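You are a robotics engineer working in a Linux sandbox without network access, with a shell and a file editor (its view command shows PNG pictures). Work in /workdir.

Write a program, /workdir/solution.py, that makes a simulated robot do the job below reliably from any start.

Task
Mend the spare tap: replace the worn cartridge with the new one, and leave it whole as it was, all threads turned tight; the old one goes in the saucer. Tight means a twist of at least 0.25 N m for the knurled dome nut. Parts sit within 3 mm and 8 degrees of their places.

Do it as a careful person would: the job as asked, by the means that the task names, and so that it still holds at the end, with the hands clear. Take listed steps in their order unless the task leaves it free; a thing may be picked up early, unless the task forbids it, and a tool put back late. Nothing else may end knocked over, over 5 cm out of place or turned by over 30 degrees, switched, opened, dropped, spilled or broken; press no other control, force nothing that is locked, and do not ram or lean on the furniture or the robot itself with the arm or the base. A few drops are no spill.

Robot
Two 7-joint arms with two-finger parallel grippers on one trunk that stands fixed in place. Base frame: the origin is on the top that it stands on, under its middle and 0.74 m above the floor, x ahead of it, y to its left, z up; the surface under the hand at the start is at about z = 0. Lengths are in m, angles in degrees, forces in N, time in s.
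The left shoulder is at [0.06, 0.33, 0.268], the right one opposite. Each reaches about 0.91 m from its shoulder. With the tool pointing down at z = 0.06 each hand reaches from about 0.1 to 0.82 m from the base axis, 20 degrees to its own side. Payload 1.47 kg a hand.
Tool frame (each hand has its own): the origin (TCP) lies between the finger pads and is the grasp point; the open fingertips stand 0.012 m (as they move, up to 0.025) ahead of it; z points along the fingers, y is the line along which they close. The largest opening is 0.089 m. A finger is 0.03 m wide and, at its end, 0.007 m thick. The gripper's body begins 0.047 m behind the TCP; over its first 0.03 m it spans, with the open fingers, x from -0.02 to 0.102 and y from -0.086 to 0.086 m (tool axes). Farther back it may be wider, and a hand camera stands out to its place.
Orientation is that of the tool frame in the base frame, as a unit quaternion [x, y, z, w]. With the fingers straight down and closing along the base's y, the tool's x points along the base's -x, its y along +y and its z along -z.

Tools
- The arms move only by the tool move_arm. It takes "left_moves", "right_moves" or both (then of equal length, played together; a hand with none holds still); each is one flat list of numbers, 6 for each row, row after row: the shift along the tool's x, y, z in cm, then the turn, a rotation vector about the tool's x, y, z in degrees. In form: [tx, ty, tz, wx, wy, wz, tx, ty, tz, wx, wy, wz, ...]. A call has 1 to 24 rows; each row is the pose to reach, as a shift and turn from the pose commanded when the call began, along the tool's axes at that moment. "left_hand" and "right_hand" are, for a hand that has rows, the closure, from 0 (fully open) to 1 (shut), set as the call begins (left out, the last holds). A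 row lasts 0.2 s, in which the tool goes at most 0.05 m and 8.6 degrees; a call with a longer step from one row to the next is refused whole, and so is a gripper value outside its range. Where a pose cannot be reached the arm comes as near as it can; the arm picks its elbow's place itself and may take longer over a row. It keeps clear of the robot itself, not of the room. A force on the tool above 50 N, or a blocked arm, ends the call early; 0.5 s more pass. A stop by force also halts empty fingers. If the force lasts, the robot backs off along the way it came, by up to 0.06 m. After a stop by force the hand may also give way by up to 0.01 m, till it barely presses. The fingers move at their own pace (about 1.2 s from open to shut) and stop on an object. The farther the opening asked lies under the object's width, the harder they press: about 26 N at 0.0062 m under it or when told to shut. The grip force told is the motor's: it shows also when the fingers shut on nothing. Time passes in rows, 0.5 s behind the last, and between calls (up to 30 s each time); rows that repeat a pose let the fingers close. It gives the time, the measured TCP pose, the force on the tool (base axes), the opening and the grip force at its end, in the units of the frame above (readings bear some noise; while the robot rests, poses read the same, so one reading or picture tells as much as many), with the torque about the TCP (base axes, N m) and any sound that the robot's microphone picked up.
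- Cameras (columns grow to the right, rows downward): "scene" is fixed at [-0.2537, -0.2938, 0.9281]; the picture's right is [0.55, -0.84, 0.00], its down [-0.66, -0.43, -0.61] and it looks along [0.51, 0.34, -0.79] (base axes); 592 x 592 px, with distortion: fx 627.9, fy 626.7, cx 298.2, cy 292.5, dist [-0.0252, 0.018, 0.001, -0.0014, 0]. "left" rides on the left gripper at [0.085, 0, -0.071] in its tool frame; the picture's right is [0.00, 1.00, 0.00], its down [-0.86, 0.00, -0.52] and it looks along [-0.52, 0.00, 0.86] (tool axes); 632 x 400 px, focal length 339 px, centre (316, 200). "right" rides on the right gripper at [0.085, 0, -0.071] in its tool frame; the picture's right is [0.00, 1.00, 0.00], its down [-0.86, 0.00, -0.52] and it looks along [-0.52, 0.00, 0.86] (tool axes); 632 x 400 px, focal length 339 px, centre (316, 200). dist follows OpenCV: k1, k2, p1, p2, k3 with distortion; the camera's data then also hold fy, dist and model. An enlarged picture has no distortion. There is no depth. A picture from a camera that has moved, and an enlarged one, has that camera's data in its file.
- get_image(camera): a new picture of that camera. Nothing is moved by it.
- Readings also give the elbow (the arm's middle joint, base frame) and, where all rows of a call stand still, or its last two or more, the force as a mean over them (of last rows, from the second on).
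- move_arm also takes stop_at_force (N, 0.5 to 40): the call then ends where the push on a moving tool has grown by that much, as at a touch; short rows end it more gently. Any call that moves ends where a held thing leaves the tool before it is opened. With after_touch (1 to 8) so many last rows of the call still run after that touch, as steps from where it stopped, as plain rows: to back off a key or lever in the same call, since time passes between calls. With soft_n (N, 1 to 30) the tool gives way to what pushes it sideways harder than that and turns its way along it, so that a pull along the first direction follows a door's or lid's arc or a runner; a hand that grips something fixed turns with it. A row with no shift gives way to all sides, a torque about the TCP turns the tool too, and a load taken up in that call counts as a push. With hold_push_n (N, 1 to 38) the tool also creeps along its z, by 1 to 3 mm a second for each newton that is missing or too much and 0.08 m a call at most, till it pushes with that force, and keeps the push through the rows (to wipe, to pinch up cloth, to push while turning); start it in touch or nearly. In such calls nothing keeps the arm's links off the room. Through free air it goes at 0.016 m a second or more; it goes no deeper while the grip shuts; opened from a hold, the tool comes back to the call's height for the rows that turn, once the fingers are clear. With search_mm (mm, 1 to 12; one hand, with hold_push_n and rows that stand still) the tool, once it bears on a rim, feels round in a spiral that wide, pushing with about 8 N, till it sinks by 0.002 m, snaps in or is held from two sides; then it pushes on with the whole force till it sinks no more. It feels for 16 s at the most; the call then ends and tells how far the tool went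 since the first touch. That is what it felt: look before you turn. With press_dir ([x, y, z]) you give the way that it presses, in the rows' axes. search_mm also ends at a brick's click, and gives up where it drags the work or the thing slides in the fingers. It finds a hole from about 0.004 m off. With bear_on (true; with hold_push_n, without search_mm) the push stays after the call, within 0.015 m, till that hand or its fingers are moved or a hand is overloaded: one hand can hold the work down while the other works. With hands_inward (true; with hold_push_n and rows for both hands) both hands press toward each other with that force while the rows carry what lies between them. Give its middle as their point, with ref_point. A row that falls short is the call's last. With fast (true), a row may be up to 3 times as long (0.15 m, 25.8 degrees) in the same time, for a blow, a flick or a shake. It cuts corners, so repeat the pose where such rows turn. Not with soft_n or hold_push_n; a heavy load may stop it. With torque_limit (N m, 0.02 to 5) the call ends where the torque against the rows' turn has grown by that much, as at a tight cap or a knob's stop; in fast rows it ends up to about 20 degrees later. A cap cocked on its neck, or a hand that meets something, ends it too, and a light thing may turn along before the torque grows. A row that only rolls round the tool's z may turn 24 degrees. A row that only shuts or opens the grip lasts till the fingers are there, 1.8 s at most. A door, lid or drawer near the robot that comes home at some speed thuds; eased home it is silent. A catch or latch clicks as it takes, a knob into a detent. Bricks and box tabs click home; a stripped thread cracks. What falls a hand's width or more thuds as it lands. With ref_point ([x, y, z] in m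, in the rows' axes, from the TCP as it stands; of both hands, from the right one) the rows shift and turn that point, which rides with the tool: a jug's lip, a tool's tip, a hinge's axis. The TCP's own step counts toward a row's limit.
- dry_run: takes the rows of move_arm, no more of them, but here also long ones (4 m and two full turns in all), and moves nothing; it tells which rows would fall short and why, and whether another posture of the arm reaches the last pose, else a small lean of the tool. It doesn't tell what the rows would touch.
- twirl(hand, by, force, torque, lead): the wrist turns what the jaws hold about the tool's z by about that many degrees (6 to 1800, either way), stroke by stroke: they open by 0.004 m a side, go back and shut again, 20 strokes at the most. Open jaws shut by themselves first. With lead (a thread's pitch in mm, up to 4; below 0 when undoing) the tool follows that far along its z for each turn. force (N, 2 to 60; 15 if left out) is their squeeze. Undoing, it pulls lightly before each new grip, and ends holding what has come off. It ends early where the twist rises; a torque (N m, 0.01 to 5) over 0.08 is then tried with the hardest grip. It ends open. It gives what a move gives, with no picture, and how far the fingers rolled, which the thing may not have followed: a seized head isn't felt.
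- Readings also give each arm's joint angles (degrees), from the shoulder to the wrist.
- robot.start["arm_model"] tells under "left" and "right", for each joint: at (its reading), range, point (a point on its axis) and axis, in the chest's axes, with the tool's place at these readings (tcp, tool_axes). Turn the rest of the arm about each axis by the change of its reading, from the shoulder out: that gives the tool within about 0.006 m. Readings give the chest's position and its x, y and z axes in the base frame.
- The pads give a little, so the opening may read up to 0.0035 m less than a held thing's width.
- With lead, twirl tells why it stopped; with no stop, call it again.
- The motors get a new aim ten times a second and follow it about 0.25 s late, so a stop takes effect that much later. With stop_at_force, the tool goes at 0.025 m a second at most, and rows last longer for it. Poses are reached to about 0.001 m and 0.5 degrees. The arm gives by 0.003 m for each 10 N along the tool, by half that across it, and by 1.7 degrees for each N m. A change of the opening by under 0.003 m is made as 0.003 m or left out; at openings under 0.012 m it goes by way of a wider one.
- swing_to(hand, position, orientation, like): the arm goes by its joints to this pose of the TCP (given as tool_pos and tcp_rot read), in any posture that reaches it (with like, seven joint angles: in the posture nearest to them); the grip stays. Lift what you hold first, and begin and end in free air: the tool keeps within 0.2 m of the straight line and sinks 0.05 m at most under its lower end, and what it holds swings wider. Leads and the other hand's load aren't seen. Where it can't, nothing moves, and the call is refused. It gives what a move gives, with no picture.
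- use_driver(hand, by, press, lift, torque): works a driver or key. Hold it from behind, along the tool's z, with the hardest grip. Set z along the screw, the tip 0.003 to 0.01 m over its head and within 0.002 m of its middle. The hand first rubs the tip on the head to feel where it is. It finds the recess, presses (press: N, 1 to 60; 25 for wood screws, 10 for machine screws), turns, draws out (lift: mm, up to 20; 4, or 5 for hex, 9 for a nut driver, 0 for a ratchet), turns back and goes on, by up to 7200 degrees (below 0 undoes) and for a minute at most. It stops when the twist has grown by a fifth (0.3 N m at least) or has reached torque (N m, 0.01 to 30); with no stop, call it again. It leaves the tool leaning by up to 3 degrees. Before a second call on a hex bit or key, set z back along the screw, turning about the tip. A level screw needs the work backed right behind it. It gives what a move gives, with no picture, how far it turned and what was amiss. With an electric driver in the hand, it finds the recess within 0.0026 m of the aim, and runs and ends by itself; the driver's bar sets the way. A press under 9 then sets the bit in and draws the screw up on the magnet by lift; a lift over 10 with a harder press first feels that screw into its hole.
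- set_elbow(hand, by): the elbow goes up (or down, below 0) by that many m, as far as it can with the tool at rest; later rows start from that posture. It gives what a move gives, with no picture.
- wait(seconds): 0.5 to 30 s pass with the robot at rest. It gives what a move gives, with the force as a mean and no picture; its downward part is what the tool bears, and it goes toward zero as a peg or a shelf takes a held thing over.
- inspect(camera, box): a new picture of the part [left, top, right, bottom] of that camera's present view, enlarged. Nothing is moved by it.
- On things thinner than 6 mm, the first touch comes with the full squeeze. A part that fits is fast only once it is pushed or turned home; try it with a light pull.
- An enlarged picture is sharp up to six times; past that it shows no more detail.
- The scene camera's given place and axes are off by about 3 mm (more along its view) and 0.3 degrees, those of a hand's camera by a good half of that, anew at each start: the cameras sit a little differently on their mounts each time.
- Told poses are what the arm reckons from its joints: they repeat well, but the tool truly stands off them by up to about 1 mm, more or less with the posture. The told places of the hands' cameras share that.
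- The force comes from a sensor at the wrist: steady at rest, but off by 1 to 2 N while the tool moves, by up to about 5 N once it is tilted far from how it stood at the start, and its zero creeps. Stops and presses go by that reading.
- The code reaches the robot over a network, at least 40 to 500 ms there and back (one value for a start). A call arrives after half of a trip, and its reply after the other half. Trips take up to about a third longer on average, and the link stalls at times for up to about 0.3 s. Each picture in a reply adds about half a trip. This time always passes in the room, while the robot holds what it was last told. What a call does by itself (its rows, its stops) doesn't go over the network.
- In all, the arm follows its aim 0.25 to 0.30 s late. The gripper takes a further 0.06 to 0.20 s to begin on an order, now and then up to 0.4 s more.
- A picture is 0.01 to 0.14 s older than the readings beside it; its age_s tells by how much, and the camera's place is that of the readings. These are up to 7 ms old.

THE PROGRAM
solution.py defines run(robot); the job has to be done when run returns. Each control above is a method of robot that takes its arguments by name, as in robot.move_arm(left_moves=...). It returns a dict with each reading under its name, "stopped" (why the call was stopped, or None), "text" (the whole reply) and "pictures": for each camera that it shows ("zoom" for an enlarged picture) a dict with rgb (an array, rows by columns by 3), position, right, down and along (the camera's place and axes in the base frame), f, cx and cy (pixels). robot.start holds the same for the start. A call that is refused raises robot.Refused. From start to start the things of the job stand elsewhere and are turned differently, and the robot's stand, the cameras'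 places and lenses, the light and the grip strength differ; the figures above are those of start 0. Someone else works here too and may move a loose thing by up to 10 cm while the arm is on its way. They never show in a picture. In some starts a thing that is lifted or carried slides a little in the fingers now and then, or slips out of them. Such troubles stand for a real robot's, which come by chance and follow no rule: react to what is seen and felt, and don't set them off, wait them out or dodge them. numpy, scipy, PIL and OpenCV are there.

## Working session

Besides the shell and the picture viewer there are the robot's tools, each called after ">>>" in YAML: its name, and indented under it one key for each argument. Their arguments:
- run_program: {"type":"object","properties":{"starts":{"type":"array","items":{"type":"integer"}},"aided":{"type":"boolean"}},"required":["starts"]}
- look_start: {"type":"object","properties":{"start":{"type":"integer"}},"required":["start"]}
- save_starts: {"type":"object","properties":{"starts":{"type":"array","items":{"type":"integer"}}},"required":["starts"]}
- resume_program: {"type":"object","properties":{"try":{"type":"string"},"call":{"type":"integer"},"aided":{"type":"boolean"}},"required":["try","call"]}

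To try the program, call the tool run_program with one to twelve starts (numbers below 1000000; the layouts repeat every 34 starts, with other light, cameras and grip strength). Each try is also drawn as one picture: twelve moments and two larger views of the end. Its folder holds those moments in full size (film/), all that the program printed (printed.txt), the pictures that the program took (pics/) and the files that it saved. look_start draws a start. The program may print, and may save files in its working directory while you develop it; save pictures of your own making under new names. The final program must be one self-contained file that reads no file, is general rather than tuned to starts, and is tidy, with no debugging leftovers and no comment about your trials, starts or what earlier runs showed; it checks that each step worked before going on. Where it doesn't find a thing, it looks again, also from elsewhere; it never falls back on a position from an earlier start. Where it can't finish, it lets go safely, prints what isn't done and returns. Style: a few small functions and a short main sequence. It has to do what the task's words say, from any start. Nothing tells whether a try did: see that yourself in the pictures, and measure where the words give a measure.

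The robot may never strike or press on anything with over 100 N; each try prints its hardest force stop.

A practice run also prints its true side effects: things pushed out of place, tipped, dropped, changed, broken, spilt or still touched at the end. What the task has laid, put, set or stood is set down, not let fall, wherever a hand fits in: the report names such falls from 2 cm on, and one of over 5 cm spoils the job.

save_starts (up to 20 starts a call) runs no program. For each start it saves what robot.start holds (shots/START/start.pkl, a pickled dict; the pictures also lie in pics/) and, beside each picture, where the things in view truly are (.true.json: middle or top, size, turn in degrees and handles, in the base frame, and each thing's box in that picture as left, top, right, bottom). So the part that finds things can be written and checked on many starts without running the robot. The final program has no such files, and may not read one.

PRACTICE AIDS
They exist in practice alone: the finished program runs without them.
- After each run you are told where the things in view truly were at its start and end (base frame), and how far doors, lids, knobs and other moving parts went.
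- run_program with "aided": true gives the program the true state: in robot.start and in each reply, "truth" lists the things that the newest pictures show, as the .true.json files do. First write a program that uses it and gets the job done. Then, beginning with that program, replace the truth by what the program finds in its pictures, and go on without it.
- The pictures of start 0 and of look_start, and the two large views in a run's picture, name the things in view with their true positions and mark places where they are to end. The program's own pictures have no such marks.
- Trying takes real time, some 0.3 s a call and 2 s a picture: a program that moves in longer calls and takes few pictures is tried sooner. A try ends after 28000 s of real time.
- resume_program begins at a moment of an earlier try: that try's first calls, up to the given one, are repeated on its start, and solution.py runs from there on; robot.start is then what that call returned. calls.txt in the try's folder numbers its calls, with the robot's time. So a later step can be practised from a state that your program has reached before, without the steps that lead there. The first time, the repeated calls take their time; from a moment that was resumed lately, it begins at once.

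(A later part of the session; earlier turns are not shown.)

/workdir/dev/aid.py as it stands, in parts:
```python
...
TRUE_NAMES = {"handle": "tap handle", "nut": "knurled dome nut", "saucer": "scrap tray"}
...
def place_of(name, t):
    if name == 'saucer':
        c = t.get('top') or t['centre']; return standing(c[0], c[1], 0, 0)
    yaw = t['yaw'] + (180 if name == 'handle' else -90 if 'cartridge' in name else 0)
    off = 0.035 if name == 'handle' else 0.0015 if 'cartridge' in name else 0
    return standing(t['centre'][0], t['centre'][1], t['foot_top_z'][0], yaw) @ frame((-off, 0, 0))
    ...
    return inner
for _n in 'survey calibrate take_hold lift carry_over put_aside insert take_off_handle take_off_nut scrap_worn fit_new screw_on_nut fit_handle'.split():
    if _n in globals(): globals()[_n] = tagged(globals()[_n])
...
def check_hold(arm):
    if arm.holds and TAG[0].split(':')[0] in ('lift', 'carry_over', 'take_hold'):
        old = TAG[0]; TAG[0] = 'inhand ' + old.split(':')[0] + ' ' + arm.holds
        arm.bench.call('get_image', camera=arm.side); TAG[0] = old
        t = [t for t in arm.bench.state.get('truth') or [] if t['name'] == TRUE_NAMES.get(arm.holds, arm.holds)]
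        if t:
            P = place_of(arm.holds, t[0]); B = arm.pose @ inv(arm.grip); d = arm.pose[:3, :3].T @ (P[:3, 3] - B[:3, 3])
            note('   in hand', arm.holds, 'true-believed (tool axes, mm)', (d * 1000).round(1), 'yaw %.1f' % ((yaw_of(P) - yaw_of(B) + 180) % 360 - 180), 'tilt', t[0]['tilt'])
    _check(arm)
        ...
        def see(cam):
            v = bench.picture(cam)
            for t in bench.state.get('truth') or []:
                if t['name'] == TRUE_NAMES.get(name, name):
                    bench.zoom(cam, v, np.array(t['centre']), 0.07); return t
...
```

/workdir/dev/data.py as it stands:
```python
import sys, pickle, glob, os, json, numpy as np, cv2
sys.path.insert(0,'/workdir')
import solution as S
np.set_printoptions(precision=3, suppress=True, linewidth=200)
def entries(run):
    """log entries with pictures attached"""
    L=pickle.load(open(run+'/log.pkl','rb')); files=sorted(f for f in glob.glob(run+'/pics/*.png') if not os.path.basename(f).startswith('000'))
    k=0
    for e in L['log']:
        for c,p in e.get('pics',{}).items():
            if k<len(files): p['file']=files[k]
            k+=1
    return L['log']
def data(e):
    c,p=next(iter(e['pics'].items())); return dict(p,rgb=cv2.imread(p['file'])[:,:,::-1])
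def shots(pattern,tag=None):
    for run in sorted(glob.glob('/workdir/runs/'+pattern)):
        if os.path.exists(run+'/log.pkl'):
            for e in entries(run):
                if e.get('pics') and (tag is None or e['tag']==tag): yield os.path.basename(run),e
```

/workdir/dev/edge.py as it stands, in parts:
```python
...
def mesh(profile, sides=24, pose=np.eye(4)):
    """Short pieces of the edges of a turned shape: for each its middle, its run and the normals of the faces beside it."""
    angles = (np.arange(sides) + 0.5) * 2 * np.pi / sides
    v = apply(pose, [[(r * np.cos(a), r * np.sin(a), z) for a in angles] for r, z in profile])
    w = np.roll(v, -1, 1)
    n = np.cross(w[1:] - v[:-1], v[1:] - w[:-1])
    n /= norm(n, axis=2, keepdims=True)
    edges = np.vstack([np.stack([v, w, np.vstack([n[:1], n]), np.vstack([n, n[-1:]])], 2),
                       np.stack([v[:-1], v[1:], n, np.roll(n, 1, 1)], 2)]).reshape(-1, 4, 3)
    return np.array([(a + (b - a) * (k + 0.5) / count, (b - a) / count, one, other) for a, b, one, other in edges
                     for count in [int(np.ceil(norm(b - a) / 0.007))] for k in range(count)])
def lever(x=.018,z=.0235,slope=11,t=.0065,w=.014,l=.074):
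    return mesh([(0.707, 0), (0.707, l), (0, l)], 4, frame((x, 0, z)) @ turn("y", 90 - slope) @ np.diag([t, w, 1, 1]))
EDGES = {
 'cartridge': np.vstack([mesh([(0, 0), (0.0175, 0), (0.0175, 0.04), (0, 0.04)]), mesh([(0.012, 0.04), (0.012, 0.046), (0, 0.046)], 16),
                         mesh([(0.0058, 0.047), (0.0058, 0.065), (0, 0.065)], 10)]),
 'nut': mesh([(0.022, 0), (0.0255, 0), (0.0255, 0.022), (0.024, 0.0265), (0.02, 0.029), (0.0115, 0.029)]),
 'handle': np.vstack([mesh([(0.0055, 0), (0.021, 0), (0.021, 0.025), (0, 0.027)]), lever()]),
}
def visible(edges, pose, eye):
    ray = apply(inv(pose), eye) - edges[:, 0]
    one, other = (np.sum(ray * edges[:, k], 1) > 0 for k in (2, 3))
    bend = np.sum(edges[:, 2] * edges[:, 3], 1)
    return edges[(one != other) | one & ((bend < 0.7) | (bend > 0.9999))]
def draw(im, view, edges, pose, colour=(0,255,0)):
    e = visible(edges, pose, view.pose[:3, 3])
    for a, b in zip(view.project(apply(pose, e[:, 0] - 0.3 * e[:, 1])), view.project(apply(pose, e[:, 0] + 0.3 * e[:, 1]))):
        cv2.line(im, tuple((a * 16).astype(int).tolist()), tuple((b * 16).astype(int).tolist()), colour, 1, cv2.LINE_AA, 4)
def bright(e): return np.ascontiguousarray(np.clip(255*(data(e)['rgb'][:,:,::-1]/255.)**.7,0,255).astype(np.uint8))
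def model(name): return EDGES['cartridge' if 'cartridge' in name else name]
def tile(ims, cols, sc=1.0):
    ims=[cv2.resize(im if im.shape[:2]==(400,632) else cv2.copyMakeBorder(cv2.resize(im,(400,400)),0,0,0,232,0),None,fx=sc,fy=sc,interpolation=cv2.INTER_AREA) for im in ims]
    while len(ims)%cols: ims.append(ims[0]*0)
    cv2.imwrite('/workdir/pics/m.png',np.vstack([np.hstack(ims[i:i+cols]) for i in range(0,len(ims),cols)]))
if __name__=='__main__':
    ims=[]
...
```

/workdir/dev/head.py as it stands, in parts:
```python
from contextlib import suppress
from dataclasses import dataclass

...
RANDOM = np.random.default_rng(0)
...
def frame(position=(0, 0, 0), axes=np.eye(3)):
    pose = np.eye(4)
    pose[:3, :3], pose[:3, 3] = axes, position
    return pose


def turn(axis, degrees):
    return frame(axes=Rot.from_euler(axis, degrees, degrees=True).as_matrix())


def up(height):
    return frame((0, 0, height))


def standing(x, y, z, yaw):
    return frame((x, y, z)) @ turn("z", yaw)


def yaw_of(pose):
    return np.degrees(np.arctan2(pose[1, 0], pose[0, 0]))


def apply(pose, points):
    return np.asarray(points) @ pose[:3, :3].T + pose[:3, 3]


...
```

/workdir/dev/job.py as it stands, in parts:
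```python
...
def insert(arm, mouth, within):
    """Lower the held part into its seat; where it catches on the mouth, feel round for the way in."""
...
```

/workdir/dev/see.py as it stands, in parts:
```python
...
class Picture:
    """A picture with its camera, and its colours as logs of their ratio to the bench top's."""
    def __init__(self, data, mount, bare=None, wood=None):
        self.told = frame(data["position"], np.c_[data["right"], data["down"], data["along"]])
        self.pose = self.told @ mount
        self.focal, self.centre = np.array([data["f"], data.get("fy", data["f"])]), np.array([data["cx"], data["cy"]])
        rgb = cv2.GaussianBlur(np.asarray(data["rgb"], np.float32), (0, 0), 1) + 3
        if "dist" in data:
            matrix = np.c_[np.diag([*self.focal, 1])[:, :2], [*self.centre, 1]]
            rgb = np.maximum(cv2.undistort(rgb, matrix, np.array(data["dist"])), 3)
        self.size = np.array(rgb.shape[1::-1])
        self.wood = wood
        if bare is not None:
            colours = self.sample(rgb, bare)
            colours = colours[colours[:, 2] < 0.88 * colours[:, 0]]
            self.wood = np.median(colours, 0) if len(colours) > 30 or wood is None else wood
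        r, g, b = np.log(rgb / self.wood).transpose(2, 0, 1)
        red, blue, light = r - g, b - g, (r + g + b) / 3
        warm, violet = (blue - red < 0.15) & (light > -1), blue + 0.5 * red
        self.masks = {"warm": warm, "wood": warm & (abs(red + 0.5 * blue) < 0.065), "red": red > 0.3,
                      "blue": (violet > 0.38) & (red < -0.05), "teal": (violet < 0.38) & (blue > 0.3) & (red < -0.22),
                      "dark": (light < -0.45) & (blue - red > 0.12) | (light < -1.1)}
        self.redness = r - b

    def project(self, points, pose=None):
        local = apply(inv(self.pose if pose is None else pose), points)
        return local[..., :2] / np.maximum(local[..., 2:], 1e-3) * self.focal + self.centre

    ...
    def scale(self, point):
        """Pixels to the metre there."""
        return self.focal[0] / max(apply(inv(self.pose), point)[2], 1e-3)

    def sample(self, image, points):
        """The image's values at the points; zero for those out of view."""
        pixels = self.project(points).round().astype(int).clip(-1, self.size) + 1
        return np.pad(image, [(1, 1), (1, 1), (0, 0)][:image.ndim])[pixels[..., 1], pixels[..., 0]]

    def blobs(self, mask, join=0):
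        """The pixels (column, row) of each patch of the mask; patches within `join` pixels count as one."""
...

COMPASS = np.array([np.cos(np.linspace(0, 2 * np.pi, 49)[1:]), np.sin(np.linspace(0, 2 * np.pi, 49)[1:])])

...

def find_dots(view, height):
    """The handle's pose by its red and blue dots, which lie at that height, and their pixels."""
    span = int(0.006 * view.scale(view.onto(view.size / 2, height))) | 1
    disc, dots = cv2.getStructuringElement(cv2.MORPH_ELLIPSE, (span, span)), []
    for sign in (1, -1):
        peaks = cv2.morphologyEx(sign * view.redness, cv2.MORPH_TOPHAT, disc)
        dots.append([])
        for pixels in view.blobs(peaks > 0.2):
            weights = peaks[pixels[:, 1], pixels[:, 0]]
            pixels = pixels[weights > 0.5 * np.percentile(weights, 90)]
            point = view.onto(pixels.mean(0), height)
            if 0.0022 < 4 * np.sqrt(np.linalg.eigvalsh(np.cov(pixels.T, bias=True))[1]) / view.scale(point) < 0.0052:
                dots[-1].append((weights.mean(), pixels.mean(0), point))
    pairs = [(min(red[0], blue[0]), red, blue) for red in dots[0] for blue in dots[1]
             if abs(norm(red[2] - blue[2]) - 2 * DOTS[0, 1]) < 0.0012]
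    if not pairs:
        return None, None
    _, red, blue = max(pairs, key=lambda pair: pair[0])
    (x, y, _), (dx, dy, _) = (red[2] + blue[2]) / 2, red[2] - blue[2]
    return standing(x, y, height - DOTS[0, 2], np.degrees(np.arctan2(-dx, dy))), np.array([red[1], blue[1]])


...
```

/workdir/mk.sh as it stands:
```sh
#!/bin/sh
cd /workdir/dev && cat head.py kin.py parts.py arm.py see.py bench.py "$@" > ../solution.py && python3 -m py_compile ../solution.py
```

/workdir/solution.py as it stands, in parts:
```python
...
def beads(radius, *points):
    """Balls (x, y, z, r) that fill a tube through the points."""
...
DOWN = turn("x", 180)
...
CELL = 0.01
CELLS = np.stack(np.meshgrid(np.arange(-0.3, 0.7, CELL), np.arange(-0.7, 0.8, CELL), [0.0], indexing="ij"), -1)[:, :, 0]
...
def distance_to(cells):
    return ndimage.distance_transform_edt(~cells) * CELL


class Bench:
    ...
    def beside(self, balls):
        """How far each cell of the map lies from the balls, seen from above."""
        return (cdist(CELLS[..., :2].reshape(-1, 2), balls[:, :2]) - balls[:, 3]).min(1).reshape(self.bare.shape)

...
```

View /workdir/pics/m.png

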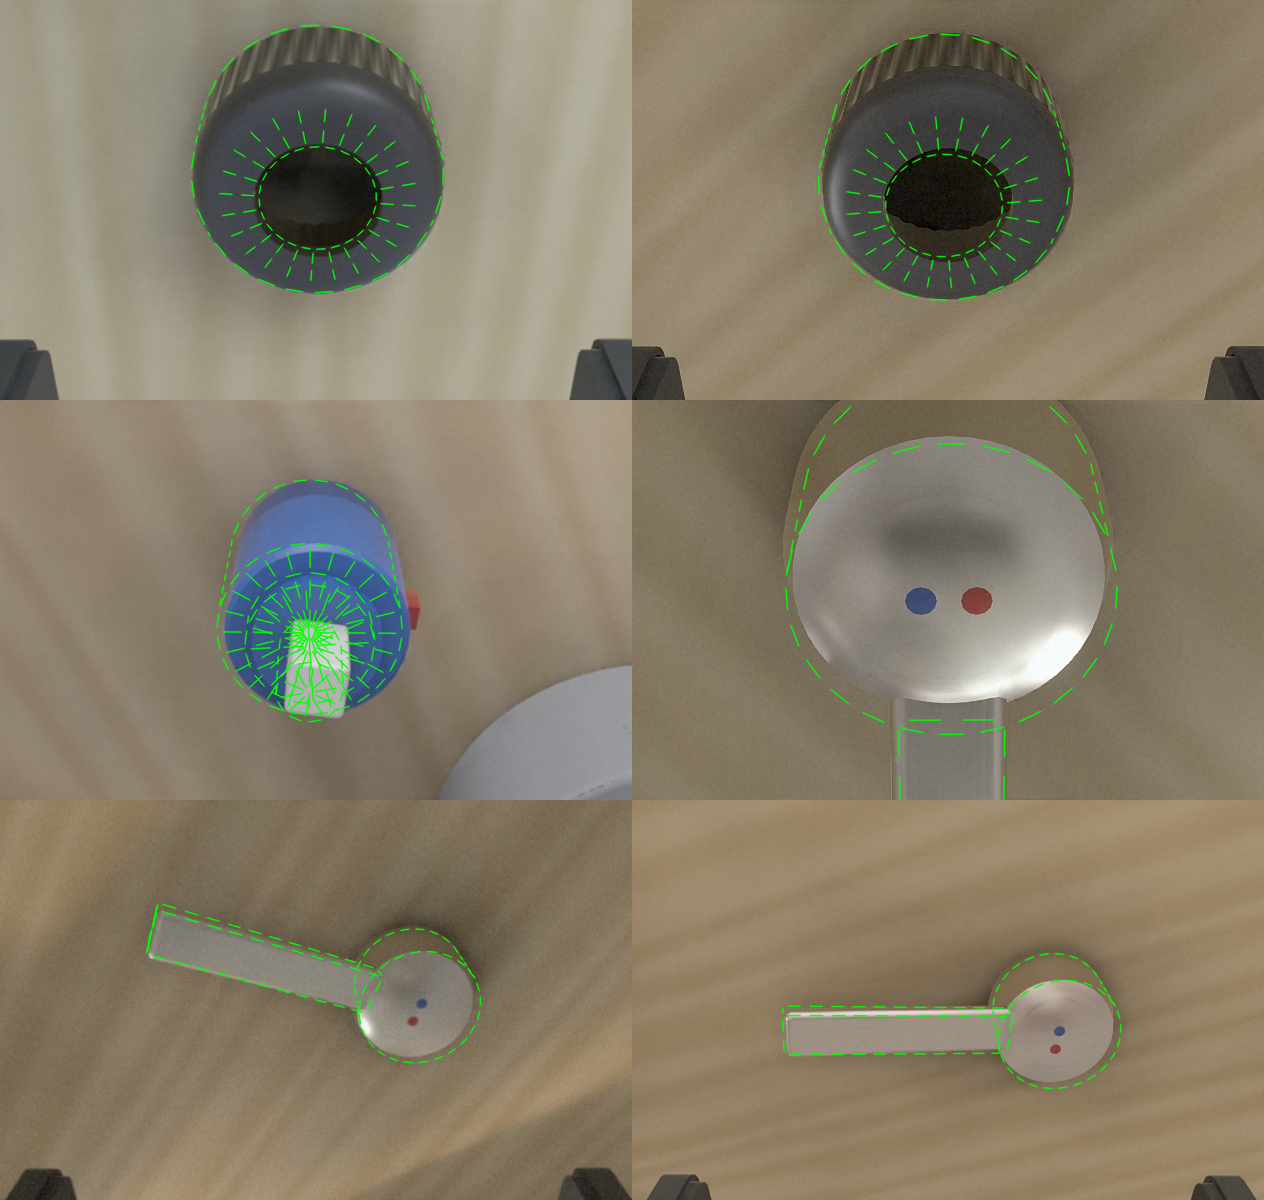

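```bash
cd /workdir && python3 - <<'E'
s=open('dev/edge.py').read()
s=s.replace("np.vstack([n[:1], n]), np.vstack([n, n[-1:]])","np.vstack([0 * n[:1], n]), np.vstack([n, 0 * n[:1]])")
s=s.replace("one & ((bend < 0.7) | (bend > 0.9999))","one & (bend < 0.7)")
s=s.replace("(0.02, 0.029), (0.0115, 0.029)","(0.02, 0.029), (0.0125, 0.029)")
s=s.replace("(0.021, 0.025), (0, 0.027)","(0.021, 0.021), (0.0195, 0.0235), (0, 0.027)")
s=s.replace("(0.0175, 0), (0.0175, 0.04)","(0.0172, 0), (0.0172, 0.0395)").replace("(0, 0.04)]","(0, 0.0395)]")
s=s.replace("x=.018,z=.0235,slope=11,t=.0065,w=.014,l=.074","x=.021,z=.024,slope=11,t=.0065,w=.0145,l=.070")
s=s[:s.index("if __name__")]
s+='''
MIDDLE={'nut':0.014,'handle':0.013,'worn cartridge':0.028,'new cartridge':0.028}
def edge_field(rgb, blur, floor=0.004):
    """For each pixel, how clearly an edge runs there (length, up to 1) and which way (twice its angle)."""
    image = np.log(cv2.GaussianBlur(np.asarray(rgb, np.float32), (0, 0), 0.8) + 6)
    dy, dx = np.gradient(image, axis=(0, 1))
    way, size = cv2.GaussianBlur(np.dstack([dy * dy - dx * dx, -2 * dx * dy]).mean if 0 else np.stack([(dy * dy - dx * dx).mean(2), (-2 * dx * dy).mean(2)], 2), (0, 0), blur), cv2.GaussianBlur((dx * dx + dy * dy).mean(2), (0, 0), blur)
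    return (way[..., 0] + 1j * way[..., 1]) / (size + K * np.median(size))
K=4
def agreement(views, fields, edges, pose, shifts):
    total, length = 0, 0
    for view, field in zip(views, fields):
        e = visible(edges, pose, view.pose[:3, 3] - shifts.mean(0))
        points = apply(pose, e[:, 0])
        run = (view.project(apply(pose, e[:, 0] + e[:, 1]) + shifts.mean(0)) - view.project(points + shifts.mean(0))) @ (1, 1j)
        weight = abs(run) / view.scale(pose[:3, 3] + shifts.mean(0))
        local = (apply(inv(view.pose), points).astype(np.float32) + (shifts @ view.pose[:3, :3]).astype(np.float32)[:, None])
        u, v = ((local[..., k] / local[..., 2] * np.float32(view.focal[k]) + np.float32(view.centre[k] + 1.5)).astype(np.int32).clip(0, view.size[k] + 1) for k in (0, 1))
        total = total + (field[v, u] @ (weight * np.exp(-2j * np.angle(run))).astype(np.complex64)).real
        length += weight.sum()
    return total, length
def attitudes(name, step=15):
    out=[]
    if name=='handle':
        for yaw in range(0,360,12):
            for pitch in (-25,0,25):
                for roll in range(0,360,30): out.append(turn('z',yaw)@turn('y',pitch-0)@turn('x',roll)@turn('y',11*(roll!=0)))
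    else:
        for tilt in range(0,181,step):
            for yaw in np.linspace(0,360,max(1,int(360/step*np.sin(np.radians(tilt)))),endpoint=False): out.append(turn('z',yaw)@turn('y',tilt))
    return out
def grid(half, step, zs):
    a=np.arange(-half,half+1e-9,step); return np.stack(np.meshgrid(a,a,zs),-1).reshape(-1,3)
def fields_of(views, point, mm):
    return [np.pad(edge_field(v.rgb, max(1,mm*0.001*v.scale(point))),1).astype(np.complex64) for v in views]
BIAS=0.1
def coarse(views, name, point, half, levels):
    edges=model(name); F=fields_of(views,point,1.2); out=[]
    shifts=grid(half,0.003,levels)
    for att in attitudes(name):
        pose=att@up(-MIDDLE[name]); pose=frame((point[0],point[1],-apply(pose,edges[:,0])[:,2].min()))@pose
        t,l=agreement(views,F,edges,pose,shifts); k=t.argmax()
        out.append((t[k]-BIAS*l,t[k]/l,frame(shifts[k])@pose))
    return sorted(out,key=lambda c:-c[0])
def refine(views,name,pose,Fs):
    edges=model(name)
    for F,size,turns in Fs:
        best=(-9,0,pose)
        for k in range(25):
            p=best[2]@up(MIDDLE[name])@frame(axes=Rot.from_rotvec(RANDOM.normal(0,turns*(k>0),3),degrees=True).as_matrix())@up(-MIDDLE[name])
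            shifts=RANDOM.normal(0,size,(60,3)); shifts[0]=0
            t,l=agreement(views,F,edges,p,shifts); j=t.argmax()
            if t[j]-BIAS*l>best[0]: best=(t[j]-BIAS*l,t[j]/l,frame(shifts[j])@p)
        pose=best[2]
    return best
def tilt_of(p): return np.degrees(np.arccos(np.clip(p[2,2],-1,1)))
CENTRE={'nut':(0,0,.0145),'handle':(.035,0,.021),'worn cartridge':(0,0,.0325),'new cartridge':(0,0,.0325)}
def cases(tag,control):
    import collections
    C=collections.OrderedDict()
    for r,e in shots('019*'):
        if e['tag'].startswith(tag) and e['control']==control: C.setdefault((r,e['tag'][len(tag)+1:]),[]).append(e)
    for (r,name),es in C.items():
        t=[t for e in es for t in e['truth'] if t['name']==TRUE_NAMES.get(name,name)]
        if not t: continue
        views=[]
        for e in es:
            v=Picture(data(e),e['mounts'][e['kw']['camera']],wood=np.array([150,130,100])); v.rgb=data(e)['rgb']; views.append(v)
        yield r,name,es,views,t[-1]
if __name__=='__main__':
    import time; ims=[]
    for r,name,es,views,t in cases('close','inspect'):
        if len(sys.argv)>1 and not any(a in r+name for a in sys.argv[1:]): continue
        t0=time.time(); c=np.array(t['centre'])+RANDOM.normal(0,.004,3)
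        high=c[2]>0.08
        if high: c[:2]=es[0]['places']['tap'][:2,3]
        cand=coarse(views,name,c,0.045 if name=='handle' and not high else 0.021,np.arange(0.097,0.16,0.006) if high else [0.001])
        Fs=[(fields_of(views,c,mm),size,turns) for mm,size,turns in ((1.2,.002,5),(.5,.0008,2))]
        picks=[]
        for a in cand:
            if len(picks)<5 and all(a[2][:3,2]@b[2][:3,2]<0.85 or norm(a[2][:3,3]-b[2][:3,3])>0.01 for b in picks): picks.append(a)
        res=sorted((refine(views,name,a[2],Fs) for a in picks),key=lambda c:-c[0]); p=res[0][2]
        print(r[-3:],name[:6].ljust(6),'true tilt %3d'%t['tilt'],'got %3d'%tilt_of(p),'err mm',((apply(p,CENTRE[name])-t['centre'])*1000).round(1),'scores',' '.join('%.2f/%d'%(x[1],tilt_of(x[2])) for x in res),'%.1fs'%(time.time()-t0))
        im=bright(es[1]); draw(im,views[1],model(name),p); ims.append(im)
    tile(ims,5,0.45)
'''
open('dev/edge.py','w').write(s)
E
python3 dev/edge.py
```

```text
204 handle true tilt  90 got  89 err mm [ 0.4 -2.2 -3.1] scores 0.62/89 0.46/16 0.42/11 0.37/17 0.40/172 9.3s
204 nut    true tilt   0 got   0 err mm [-0.8 -0.6 -1.5] scores 0.78/0 0.55/178 0.55/177 0.46/163 0.47/53 2.3s
205 handle true tilt   0 got   1 err mm [ 1.7  0.2 -2. ] scores 0.64/1 0.58/11 0.55/19 0.52/18 0.43/168 16.7s
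206 handle true tilt   0 got   1 err mm [ 0.   0.6 -0.6] scores 0.76/1 0.75/8 0.71/9 0.68/10 0.55/147 8.9s
207 handle true tilt   0 got   1 err mm [0.  0.1 0.1] scores 0.76/1 0.70/10 0.63/18 0.50/33 0.45/163 9.0s
207 nut    true tilt  90 got  88 err mm [ 0.2 -0.2  0.4] scores 0.78/88 0.58/92 0.45/165 0.43/167 0.39/156 0.6s
207 worn c true tilt   0 got   3 err mm [0.4 1.1 1.8] scores 0.66/3 0.64/3 0.64/3 0.64/3 0.64/3 0.7s
207 new ca true tilt   0 got   0 err mm [ 0.4 -1.3  1.3] scores 0.74/0 0.74/0 0.74/0 0.74/0 0.73/1 0.8s
208 handle true tilt   0 got  16 err mm [ 4.7  1.7 -5.4] scores 0.58/16 0.57/28 0.56/29 0.50/146 0.43/158 9.4s
208 nut    true tilt   0 got   0 err mm [ 1.  -0.5 -1. ] scores 0.81/0 0.80/0 0.53/177 0.44/159 0.43/155 2.4s
210 nut    true tilt   0 got  71 err mm [ -6.3 -40.5  16.5] scores 0.42/71 0.41/121 0.38/75 0.33/118 0.30/58 0.7s
210 worn c true tilt   0 got   1 err mm [0.2 1.9 1.1] scores 0.65/1 0.65/0 0.65/1 0.65/1 0.64/2 0.8s
210 new ca true tilt  29 got  27 err mm [ 0.2 -0.8  2. ] scores 0.65/27 0.64/27 0.63/28 0.62/28 0.60/147 3.3s
211 nut    true tilt   0 got   0 err mm [-0.7 -0.  -2.4] scores 0.81/0 0.81/0 0.53/178 0.52/177 0.52/175 0.8s
211 new ca true tilt   0 got   0 err mm [-1.9  1.5  0.3] scores 0.66/0 0.65/0 0.65/0 0.65/0 0.64/1 0.9s
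214 nut    true tilt   0 got   0 err mm [ 0.5 -1.3 -2.6] scores 0.82/0 0.82/1 0.81/0 0.80/1 0.55/177 0.7s
214 worn c true tilt   0 got   1 err mm [ 2.1 -2.7  0.7] scores 0.66/1 0.66/1 0.65/0 0.66/0 0.65/0 0.9s
214 new ca true tilt  90 got  91 err mm [ 0.1 -0.5 -1.9] scores 0.64/91 0.62/91 0.64/92 0.46/87 0.45/88 0.8s
215 handle true tilt   0 got   3 err mm [-0.9 -0.4 -1.2] scores 0.63/3 0.51/20 0.43/23 0.41/148 0.34/19 9.0s
215 nut    true tilt   0 got   0 err mm [-0.8 -0.2 -0.3] scores 0.79/0 0.49/176 0.43/146 0.42/162 0.41/149 0.7s
215 worn c true tilt  90 got  92 err mm [ 0.1  0.8 -1. ] scores 0.45/92 0.45/91 0.44/93 0.43/91 0.30/86 0.7s
215 new ca true tilt   0 got   1 err mm [-0.7 -0.   1.5] scores 0.56/1 0.56/0 0.55/0 0.55/1 0.56/1 0.8s
216 handle true tilt   0 got   3 err mm [-0.3  0.7 -3.1] scores 0.69/3 0.68/2 0.63/13 0.63/12 0.53/143 9.3s
216 nut    true tilt   0 got   2 err mm [-1.   0.1 -0.6] scores 0.80/2 0.53/178 0.53/174 0.53/177 0.51/146 0.7s
216 worn c true tilt   0 got   1 err mm [-1.4  1.  -0.3] scores 0.68/1 0.68/0 0.67/2 0.67/0 0.66/1 0.7s
217 handle true tilt   0 got   0 err mm [-0.7  0.7 -1.5] scores 0.69/0 0.59/9 0.59/19 0.42/153 0.43/171 9.8s
217 nut    true tilt   0 got   0 err mm [-1.  -0.1 -0.5] scores 0.72/0 0.69/5 0.41/171 0.38/167 0.33/121 0.7s
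218 handle true tilt  52 got  24 err mm [-0.2 -2.1 -8.8] scores 0.39/24 0.37/27 0.34/21 0.41/153 0.39/163 18.5s
```

View /workdir/pics/m.png

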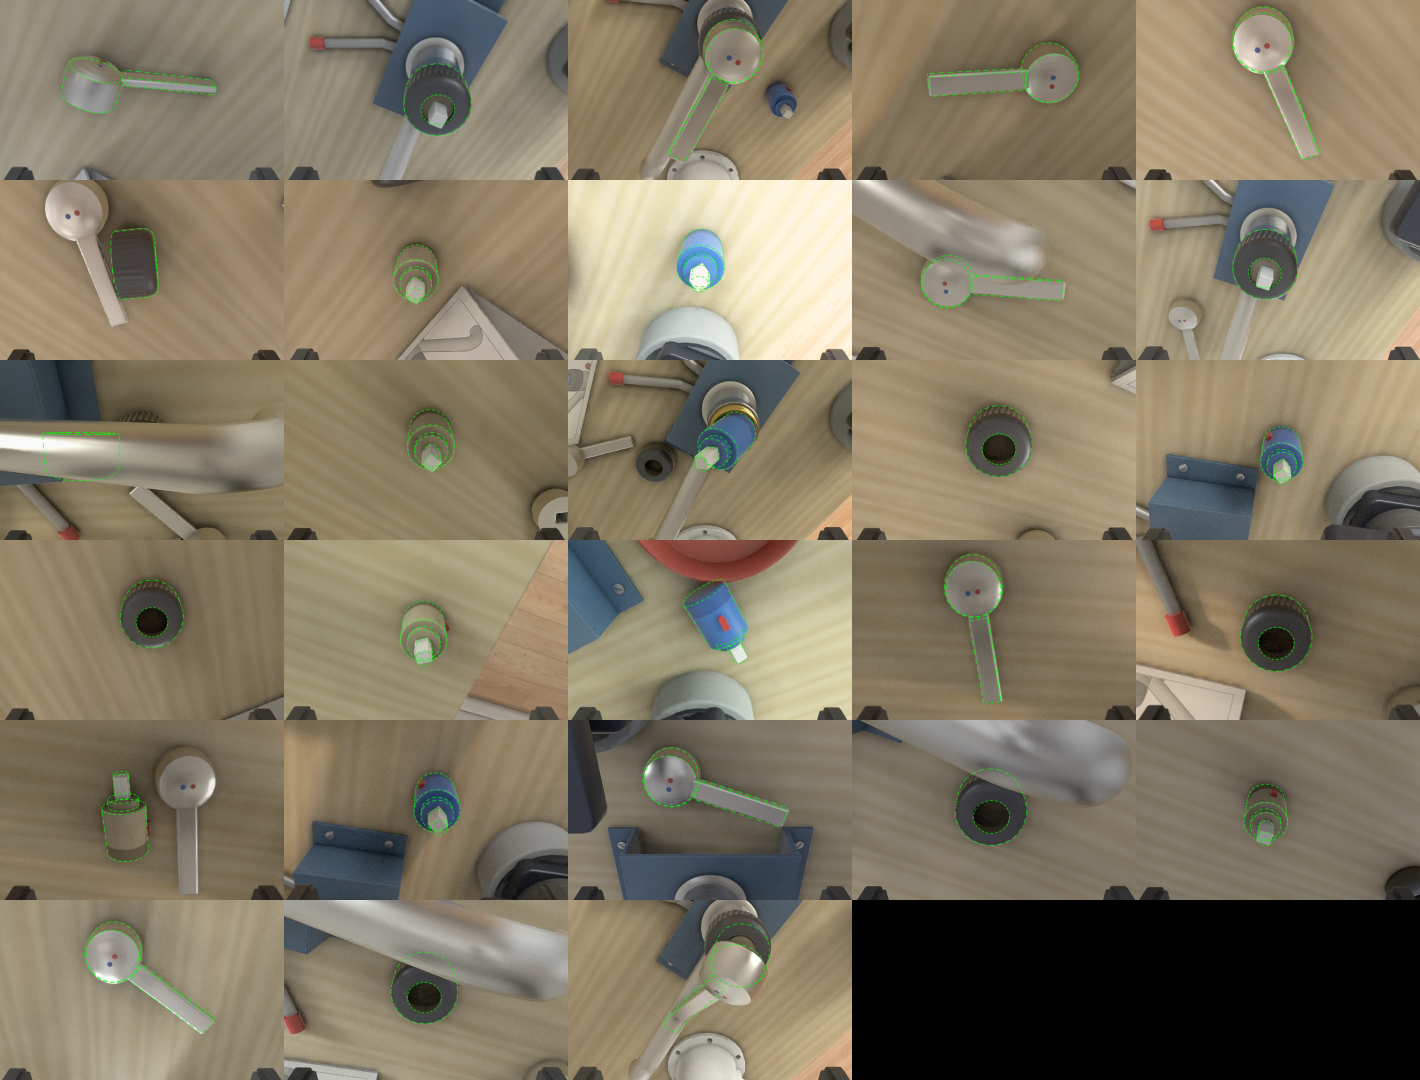

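```bash
cd /workdir && mkdir -p dev/v1 && cp dev/*.py dev/v1/ && cat > dev/parts.py <<'E'
# ---------------------------------------------------------------- the parts
# A part's frame lies under its axis; x points along the lever, the spout or the lug.

@dataclass
class Part:
    balls: np.ndarray  # its bulk
    edges: np.ndarray  # its looks
    colour: str  # at its middle
    middle: float  # the height of its middle
    rests: list  # the ways it can lie on a flat top
    seat: np.ndarray = None  # its place in the tap's frame
    width: float = 0  # between the jaws
    grips: list = ()  # poses of the tool on it as it stands upright

    def lowest(self, pose):
        return apply(pose, self.edges[:, 0])[:, 2].min()


def mesh(profile, sides=24, pose=np.eye(4)):
    """Short pieces of the edges of a shape turned from (radius, height): middle, run, and the normals of the faces beside."""
    angles = (np.arange(sides) + 0.5) * 2 * np.pi / sides
    v = apply(pose, [[(radius * np.cos(a), radius * np.sin(a), z) for a in angles] for radius, z in profile])
    w = np.roll(v, -1, 1)
    n = np.cross(w[1:] - v[:-1], v[1:] - w[:-1])
    n /= norm(n, axis=2, keepdims=True)
    edges = np.vstack([np.stack([v, w, np.vstack([0 * n[:1], n]), np.vstack([n, 0 * n[:1]])], 2),
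                       np.stack([v[:-1], v[1:], n, np.roll(n, 1, 1)], 2)]).reshape(-1, 4, 3)
    return np.array([(a + (b - a) * (k + 0.5) / count, (b - a) / count, one, other) for a, b, one, other in edges
                     for count in [int(np.ceil(norm(b - a) / 0.007))] for k in range(count)])


def block(pose, size):
    return mesh([(0.707, 0), (0.707, 1), (0, 1)], 4, pose @ np.diag([*size, 1]))


def spun(pose, step):
    """The pose turned about the vertical through its origin, all the way round."""
    return [frame(pose[:3, 3], turn("z", yaw)[:3, :3] @ pose[:3, :3]) for yaw in range(0, 360, step)]


def grip_at(height, yaw, lean=0):
    """The tool's pose on a part, leaning about the middle of the pads' ends."""
    return up(height - 0.015) @ turn("z", yaw) @ DOWN @ turn("y", lean) @ up(-0.017 if lean else -0.015)


UPRIGHT = np.eye(4)
DOTS = np.array([(0, 0.0034, 0.027), (0, -0.0034, 0.027)])  # the handle's red and blue dot
PITCH = 0.0015  # of the nut's thread
LUG = (0.0195, 0.021)  # radius and height of its middle
LEVER = frame((0.021, 0, 0.024)) @ turn("y", 79)  # z runs along it
HANDLE = Part(
    np.vstack([beads(0.022, (0, 0, 0.012)), beads(0.011, (0.025, 0, 0.025), (0.085, 0, 0.036))]),
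    np.vstack([mesh([(0.0055, 0), (0.021, 0), (0.021, 0.021), (0.0195, 0.0235), (0, 0.027)]), block(LEVER, (0.0065, 0.0145, 0.07))]),
    "pale", 0.013, [pose for rest in (UPRIGHT, turn("y", 9) @ turn("x", 90), turn("y", 9) @ turn("x", -90),
                                      turn("x", 180) @ turn("y", 9)) for pose in spun(rest, 10)],
    up(0.144), 0.042, [grip_at(0.024, yaw) for yaw in (0, 180)])
CARTRIDGE = Part(
    np.vstack([beads(0.019, (0, 0, 0.015), (0, 0, 0.03)), beads(0.008, (0, 0, 0.057))]),
    np.vstack([mesh([(0, 0), (0.0172, 0), (0.0172, 0.0395), (0, 0.0395)]), mesh([(0.012, 0.04), (0.012, 0.046), (0, 0.046)], 16),
               mesh([(0.0058, 0.047), (0.0058, 0.065), (0, 0.065)], 10)]),
    "blue", 0.022, [UPRIGHT, *spun(turn("y", 90), 12)],
    standing(0, 0, 0.097, 90), 0.010, [grip_at(0.073, yaw, lean) for lean in (0, 25, -25) for yaw in (0, 90, -90, 180)])
PARTS = {
    "tap": Part(
        np.vstack([beads(0.026, (0, 0, 0.05), (0, 0, 0.105)), beads(0.014, (0.04, 0, 0.078), (0.175, 0, 0.125)),
                   beads(0.026, (-0.05, 0.02, 0.022), (0.05, 0.02, 0.022), (0.05, -0.02, 0.022), (-0.05, -0.02, 0.022)),
                   beads(0.018, (-0.05, -0.125, 0.012), (0, -0.04, 0.012), (0.05, -0.125, 0.012))]),
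        np.vstack([block(UPRIGHT, (0.14, 0.088, 0.045)), HANDLE.edges + np.outer((1, 0, 0, 0), HANDLE.seat[:3, 3])]),
        "teal", 0.045, spun(UPRIGHT, 6)),
    "saucer": Part(
        beads(0.018, *[apply(pose, (0.048, 0, 0.008)) for pose in spun(UPRIGHT, 45) + [UPRIGHT]]),
        mesh([(0.055, 0), (0.064, 0.023), (0.061, 0.023)], 48), "red", 0.01, [UPRIGHT]),
    "handle": HANDLE,
    "nut": Part(
        beads(0.026, (0, 0, 0.012)), mesh([(0.022, 0), (0.0255, 0), (0.0255, 0.022), (0.024, 0.0265), (0.02, 0.029), (0.0125, 0.029)]),
        "dark", 0.014, [UPRIGHT, DOWN, *spun(turn("y", 90), 15)],
        up(0.114), 0.051, [grip_at(0.023, yaw) for yaw in range(0, 360, 45)]),
    "worn cartridge": replace(CARTRIDGE, colour="pale"),
    "new cartridge": CARTRIDGE,
}


E
sed -i 's/from dataclasses import dataclass/from dataclasses import dataclass, replace/' dev/head.py
python3 - <<'E'
s=open('/workdir/dev/see.py').read()
a=s.index("COMPASS ="); b=s.index("def find_dots")
new='''def visible(edges, pose, eye):
    """The pieces of a shape's creases and outline that face the eye."""
    ray = apply(inv(pose), eye) - edges[:, 0]
    one, other = (np.sum(ray * edges[:, k], 1) > 0 for k in (2, 3))
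    return edges[(one != other) | one & (np.sum(edges[:, 2] * edges[:, 3], 1) < 0.7)]


def agreement(views, maps, part, pose, moves):
    """How well the part's edges fit those in the views, from -1 to 1, after each small move (shift, turn about its middle)."""
    scores, length, middle = 0, 0, apply(pose, (0, 0, part.middle))
    for view, edge_map in zip(views, maps):
        edges = visible(part.edges, pose, view.pose[:3, 3])
        points = apply(pose, edges[:, 0])
        run = (view.project(apply(pose, edges[:, 0] + edges[:, 1])) - view.project(points)) @ (1, 1j) / view.scale(middle)
        motion = np.concatenate([np.tile(np.eye(3)[:, None], (1, len(points), 1)), np.cross(np.eye(3)[:, None], points - middle)])
        scores += (view.sample(edge_map, points + np.tensordot(moves, motion, 1)) @ (abs(run) * np.exp(-2j * np.angle(run)))).real
        length += abs(run).sum()
    return scores / length


def refine(views, maps, part, pose, spread):
    """Improve the pose by trying small moves and narrowing in on the best; its score and the pose."""
    spread = np.diag(spread)
    for _ in range(12):
        moves = RANDOM.normal(size=(200, len(spread))) @ spread
        best = moves[np.argsort(-agreement(views, maps, part, pose, moves))[:20]]
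        move, middle = best.mean(0), apply(pose, (0, 0, part.middle))
        pose = frame(middle + move[:3], Rot.from_rotvec(move[3:]).as_matrix()) @ frame(-middle) @ pose
        spread = np.linalg.qr(np.vstack([0.7 * spread, 0.17 * (best - 0.6 * move)]), "r")
    return agreement(views, maps, part, pose, np.zeros((1, 6)))[0], pose


def locate(views, name, points, attitudes, level=True):
    """Scores and poses, best first, of the part set on one of the points in one of the attitudes; `level` keeps its tilt."""
    part, found, picks = PARTS[name], [], []
    points = points[np.any([view.sample(view.near(part.colour, points), points + (0, 0, part.middle)) for view in views], 0)]
    if not len(points):
        return [(0, None)]
    maps = [view.edge_map(0.0012, points.mean(0)) for view in views]
    tiles = np.unique((points[:, :2] - points[:, :2].min(0)) // 0.08, axis=0, return_inverse=True)[1].ravel()
    for tile in (points[tiles == k] for k in range(tiles.max() + 1)):
        for attitude in attitudes:
            pose = attitude @ up(-part.middle)
            pose = frame(tile.mean(0)) @ up(-part.lowest(pose)) @ pose
            moves = np.c_[tile - tile.mean(0), 0 * tile]
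            scores = agreement(views, maps, part, pose, moves)
            found.append((scores.max(), frame(moves[scores.argmax(), :3]) @ pose))
    for _, pose in sorted(found, key=lambda pair: -pair[0]):
        if len(picks) < 6 and all(pose[:3, 2] @ other[:3, 2] < 0.85 or norm(pose[:3, 3] - other[:3, 3]) > 0.015 for other in picks):
            picks.append(pose)
    spread = np.array([0.002, 0.002, 0, 0, 0, 0.06] if level else [0.002, 0.002, 0.003, 0.15, 0.15, 0.06])
    fine = [view.edge_map(0.0004, points.mean(0)) for view in views]
    found = [refine(views, fine, part, refine(views, maps, part, pose, spread)[1], spread / 3) for pose in picks]
    return sorted(found, key=lambda pair: -pair[0])


def patch(point, half, heights=(0,)):
    """Points every 3 mm in a square round the point, at each of the heights."""
    steps = np.arange(-half, half + 0.001, 0.003)
    return np.stack(np.meshgrid(point[0] + steps, point[1] + steps, heights), -1).reshape(-1, 3)


'''
s=s[:a]+new+s[b:]
s=s.replace('''        rgb = cv2.GaussianBlur(np.asarray(data["rgb"], np.float32), (0, 0), 1) + 3''','''        rgb = cv2.GaussianBlur(np.asarray(data["rgb"], np.float32), (0, 0), 0.9) + 3''')
s=s.replace('''        self.redness = r - b
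''','''        self.masks["pale"] = ~(self.masks["red"] | self.masks["blue"] | self.masks["teal"] | self.masks["dark"])
        self.redness, self.slopes = r - b, np.gradient(np.log(rgb + 3), axis=(0, 1))

    def edge_map(self, blur, point):
        """For each pixel, how clearly an edge runs near it (the length, up to 1) and which way (half the angle)."""
        dy, dx = self.slopes
        terms = np.dstack([(dy * dy - dx * dx).sum(2), (-2 * dx * dy).sum(2), (dx * dx + dy * dy).sum(2)])
        cos, sin, size = cv2.split(cv2.GaussianBlur(terms, (0, 0), np.clip(blur * self.scale(point), 0.8, 12)))
        return (cos + 1j * sin) / (size + K * np.median(size))

    def near(self, colour, points):
        reach = 0.03 if colour == "teal" else 0.008
        return distance_to(self.masks[colour]) / CELL < min(reach * self.scale(points.mean(0)), 60)
''')
s=s.replace('''        pixels = self.project(points).round().astype(int).clip(-1, self.size) + 1
        return np.pad(image, [(1, 1), (1, 1), (0, 0)][:image.ndim])[pixels[..., 1], pixels[..., 0]]''','''        pixels = self.project(points).round().astype(int)
        values = image[pixels[..., 1].clip(0, self.size[1] - 1), pixels[..., 0].clip(0, self.size[0] - 1)]
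        values[((pixels < 0) | (pixels >= self.size)).any(-1)] = 0
        return values''')
s="K = 4\n"+s
open('/workdir/dev/see.py','w').write(s)
E
./mk.sh job.py aid.py
cat > dev/edge.py <<'E'
import sys, time, collections; sys.path.insert(0,'/workdir/dev')
from data import *
from solution import *
def draw(im, view, name, pose, colour=(0,255,0)):
    e = visible(PARTS[name].edges, pose, view.pose[:3, 3])
    for a, b in zip(view.project(apply(pose, e[:, 0] - 0.3 * e[:, 1])), view.project(apply(pose, e[:, 0] + 0.3 * e[:, 1]))):
        cv2.line(im, tuple((a * 16).clip(-1e6,1e6).astype(int).tolist()), tuple((b * 16).clip(-1e6,1e6).astype(int).tolist()), colour, 1, cv2.LINE_AA, 4)
def bright(e): return np.ascontiguousarray(np.clip(255*(data(e)['rgb'][:,:,::-1]/255.)**.7,0,255).astype(np.uint8))
def tile(ims, cols, sc=1.0):
    ims=[cv2.resize(im if im.shape[:2]==(400,632) else cv2.copyMakeBorder(cv2.resize(im,(400,400)),0,0,0,232,0),None,fx=sc,fy=sc,interpolation=cv2.INTER_AREA) for im in ims]
    while len(ims)%cols: ims.append(ims[0]*0)
    cv2.imwrite('/workdir/pics/m.png',np.vstack([np.hstack(ims[i:i+cols]) for i in range(0,len(ims),cols)]))
def tilt_of(p): return np.degrees(np.arccos(np.clip(p[2,2],-1,1)))
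CENTRE={'nut':(0,0,.0145),'handle':(.035,0,.021),'worn cartridge':(0,0,.0325),'new cartridge':(0,0,.0325)}
AHEAD=CELLS[(abs(CELLS[...,0]-.17)<.12)&(abs(CELLS[...,1])<.3)]
def views_of(pattern):
    """(run, entry, view maker)"""
    for run in sorted(glob.glob('/workdir/runs/'+pattern)):
        if not os.path.exists(run+'/log.pkl'): continue
        es=[e for e in entries(run) if e.get('pics') and 'mounts' in e]; woods={}
        def make(e, woods=woods, es=es):
            cam=e['kw']['camera']
            if cam not in woods:
                woods[cam]=Picture(data([x for x in es if x['kw']['camera']==cam and x['control']=='get_image'][0]),np.eye(4),AHEAD).wood
            return Picture(data(e),e['mounts'][cam],wood=woods[cam])
        yield os.path.basename(run), es, make
def truth_of(es,name):
    t=[t for e in es for t in e.get('truth') or [] if t['name']==TRUE_NAMES.get(name,name)]
    return t[-1] if t else None
E
cat > dev/t_hover.py <<'E'
from edge import *
R=collections.defaultdict(list)
for r,es,make in views_of(sys.argv[1]):
    for e in es:
        name=e['tag'].split(':')[-1]
        if e['control']=='inspect' and e['tag'].startswith('take_hold') and name!='handle':
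            t=truth_of([e],name)
            if not t: continue
            P=place_of(name,t); v=make(e); t0=time.time()
            f=locate([v],name,patch(P[:3,3]+RANDOM.normal(0,.004,3),0.018),[UPRIGHT])
            R[name].append((r[-3:],round(float(f[0][0]),2),None if f[0][1] is None else round(float(norm((f[0][1]-P)[:2,3])*1000),1)))
for k,v in R.items(): print(k,' '.join('%s:%s/%s'%x for x in v))
print(time.time()-t0)
E
python3 dev/t_hover.py '01[789]*'
cat > dev/t_survey.py <<'E'
from edge import *
for r,es,make in views_of(sys.argv[1]):
    es=[e for e in es if e['tag'].startswith('survey') and e['control']=='get_image'][:3]
    vs=[make(e) for e in es]; out=[]
    for name in ('tap','saucer','new cartridge'):
        t0=time.time()
        f=locate(vs,name,patch((0.2,0.1),0.5)[abs(patch((0.2,0.1),0.5)[:,0]-0.2)<0.27],PARTS[name].rests if name=='tap' else [UPRIGHT])
        n='handle' if name=='tap' else name; t=truth_of(es,n); P=place_of(n,t) if t else np.eye(4)
        false=[s for s,p in f if norm((p-P)[:2,3])>0.03]
        out.append('%s %.2f e%.1f%s f%.2f %.0fs'%(name[:3],f[0][0],norm((f[0][1]-P)[:2,3])*1000,' y%.0f'%((yaw_of(f[0][1])-yaw_of(P)+180)%360-180) if name=='tap' else '',max(false+[0]),time.time()-t0))
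    print(r[-3:],' | '.join(out),flush=True)
E
timeout 500 python3 dev/t_survey.py '018*'
```

```text
new cartridge 136:0.79/0.8 137:0.73/1.1 137:0.72/1.3 172:0.72/1.2 172:0.72/1.6 172:0.74/1.1 177:0.76/0.4 177:0.74/0.3 137:0.83/0.6 137:0.77/1.3 173:0.76/1.6 174:0.71/2.2 175:0.72/1.8 178:0.51/1.2 178:0.56/1.2 185:0.77/1.4 188:0.7/3.7 188:0.72/3.2 188:0.72/2.3 190:0.75/0.9 195:0.74/1.0 195:0.72/0.7 202:0.67/1.7 202:0.77/2.6 202:0.74/1.6 207:0.76/1.8 210:0.72/1.0 211:0.64/1.1 214:0.72/1.4 215:0.58/0.9 216:0.72/1.5 217:0.62/2.3
nut 136:0.93/1.9 137:0.92/0.2 177:0.92/0.9 137:0.93/2.4 173:0.92/0.2 174:0.9/1.0 175:0.86/1.0 178:0.85/1.2 185:0.92/2.2 188:0.87/3.8 190:0.92/0.5 195:0.9/0.8 202:0.9/0.5
0.09425210952758789
137 tap 0.45 e4.0 y1 f0.16 27s | sau 0.84 e3.5 f0.18 2s | new 0.60 e2.6 f0.20 1s
173 tap 0.48 e1.2 y1 f0.22 26s | sau 0.87 e1.2 f0.24 2s | new 0.58 e1.6 f0.19 1s
174 tap 0.36 e0.2 y180 f0.17 32s | sau 0.80 e1.9 f0.19 2s | new 0.38 e2.3 f0.23 1s
175 tap 0.42 e0.7 y0 f0.18 27s | sau 0.85 e0.6 f0.22 2s | new 0.44 e0.5 f0.18 1s
178 tap 0.51 e1.6 y0 f0.21 44s | sau 0.78 e2.1 f0.24 2s | new 0.48 e3.6 f0.26 1s
179 tap 0.51 e3.4 y0 f0.22 42s | sau 0.84 e2.1 f0.20 2s | new 0.49 e3.9 f0.18 1s
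185 tap 0.60 e1.4 y-0 f0.24 18s | sau 0.67 e3.9 f0.08 2s | new 0.44 e1.4 f0.20 1s
188 tap 0.50 e2.0 y-0 f0.21 22s | sau 0.29 e2.5 f0.15 2s | new 0.40 e3.4 f0.18 1s
190 tap 0.44 e1.1 y-0 f0.20 36s | sau 0.81 e1.3 f0.19 1s | new 0.43 e2.4 f0.24 1s
195 tap 0.41 e0.9 y0 f0.20 39s | sau 0.79 e0.8 f0.14 2s | new 0.50 e1.1 f0.15 1s
201 tap 0.51 e4.2 y0 f0.22 22s | sau 0.35 e2.7 f0.21 2s | new 0.42 e4.5 f0.23 1s
202 tap 0.46 e2.6 y0 f0.21 38s | sau 0.70 e2.3 f0.17 2s | new 0.55 e1.8 f0.16 1s
```

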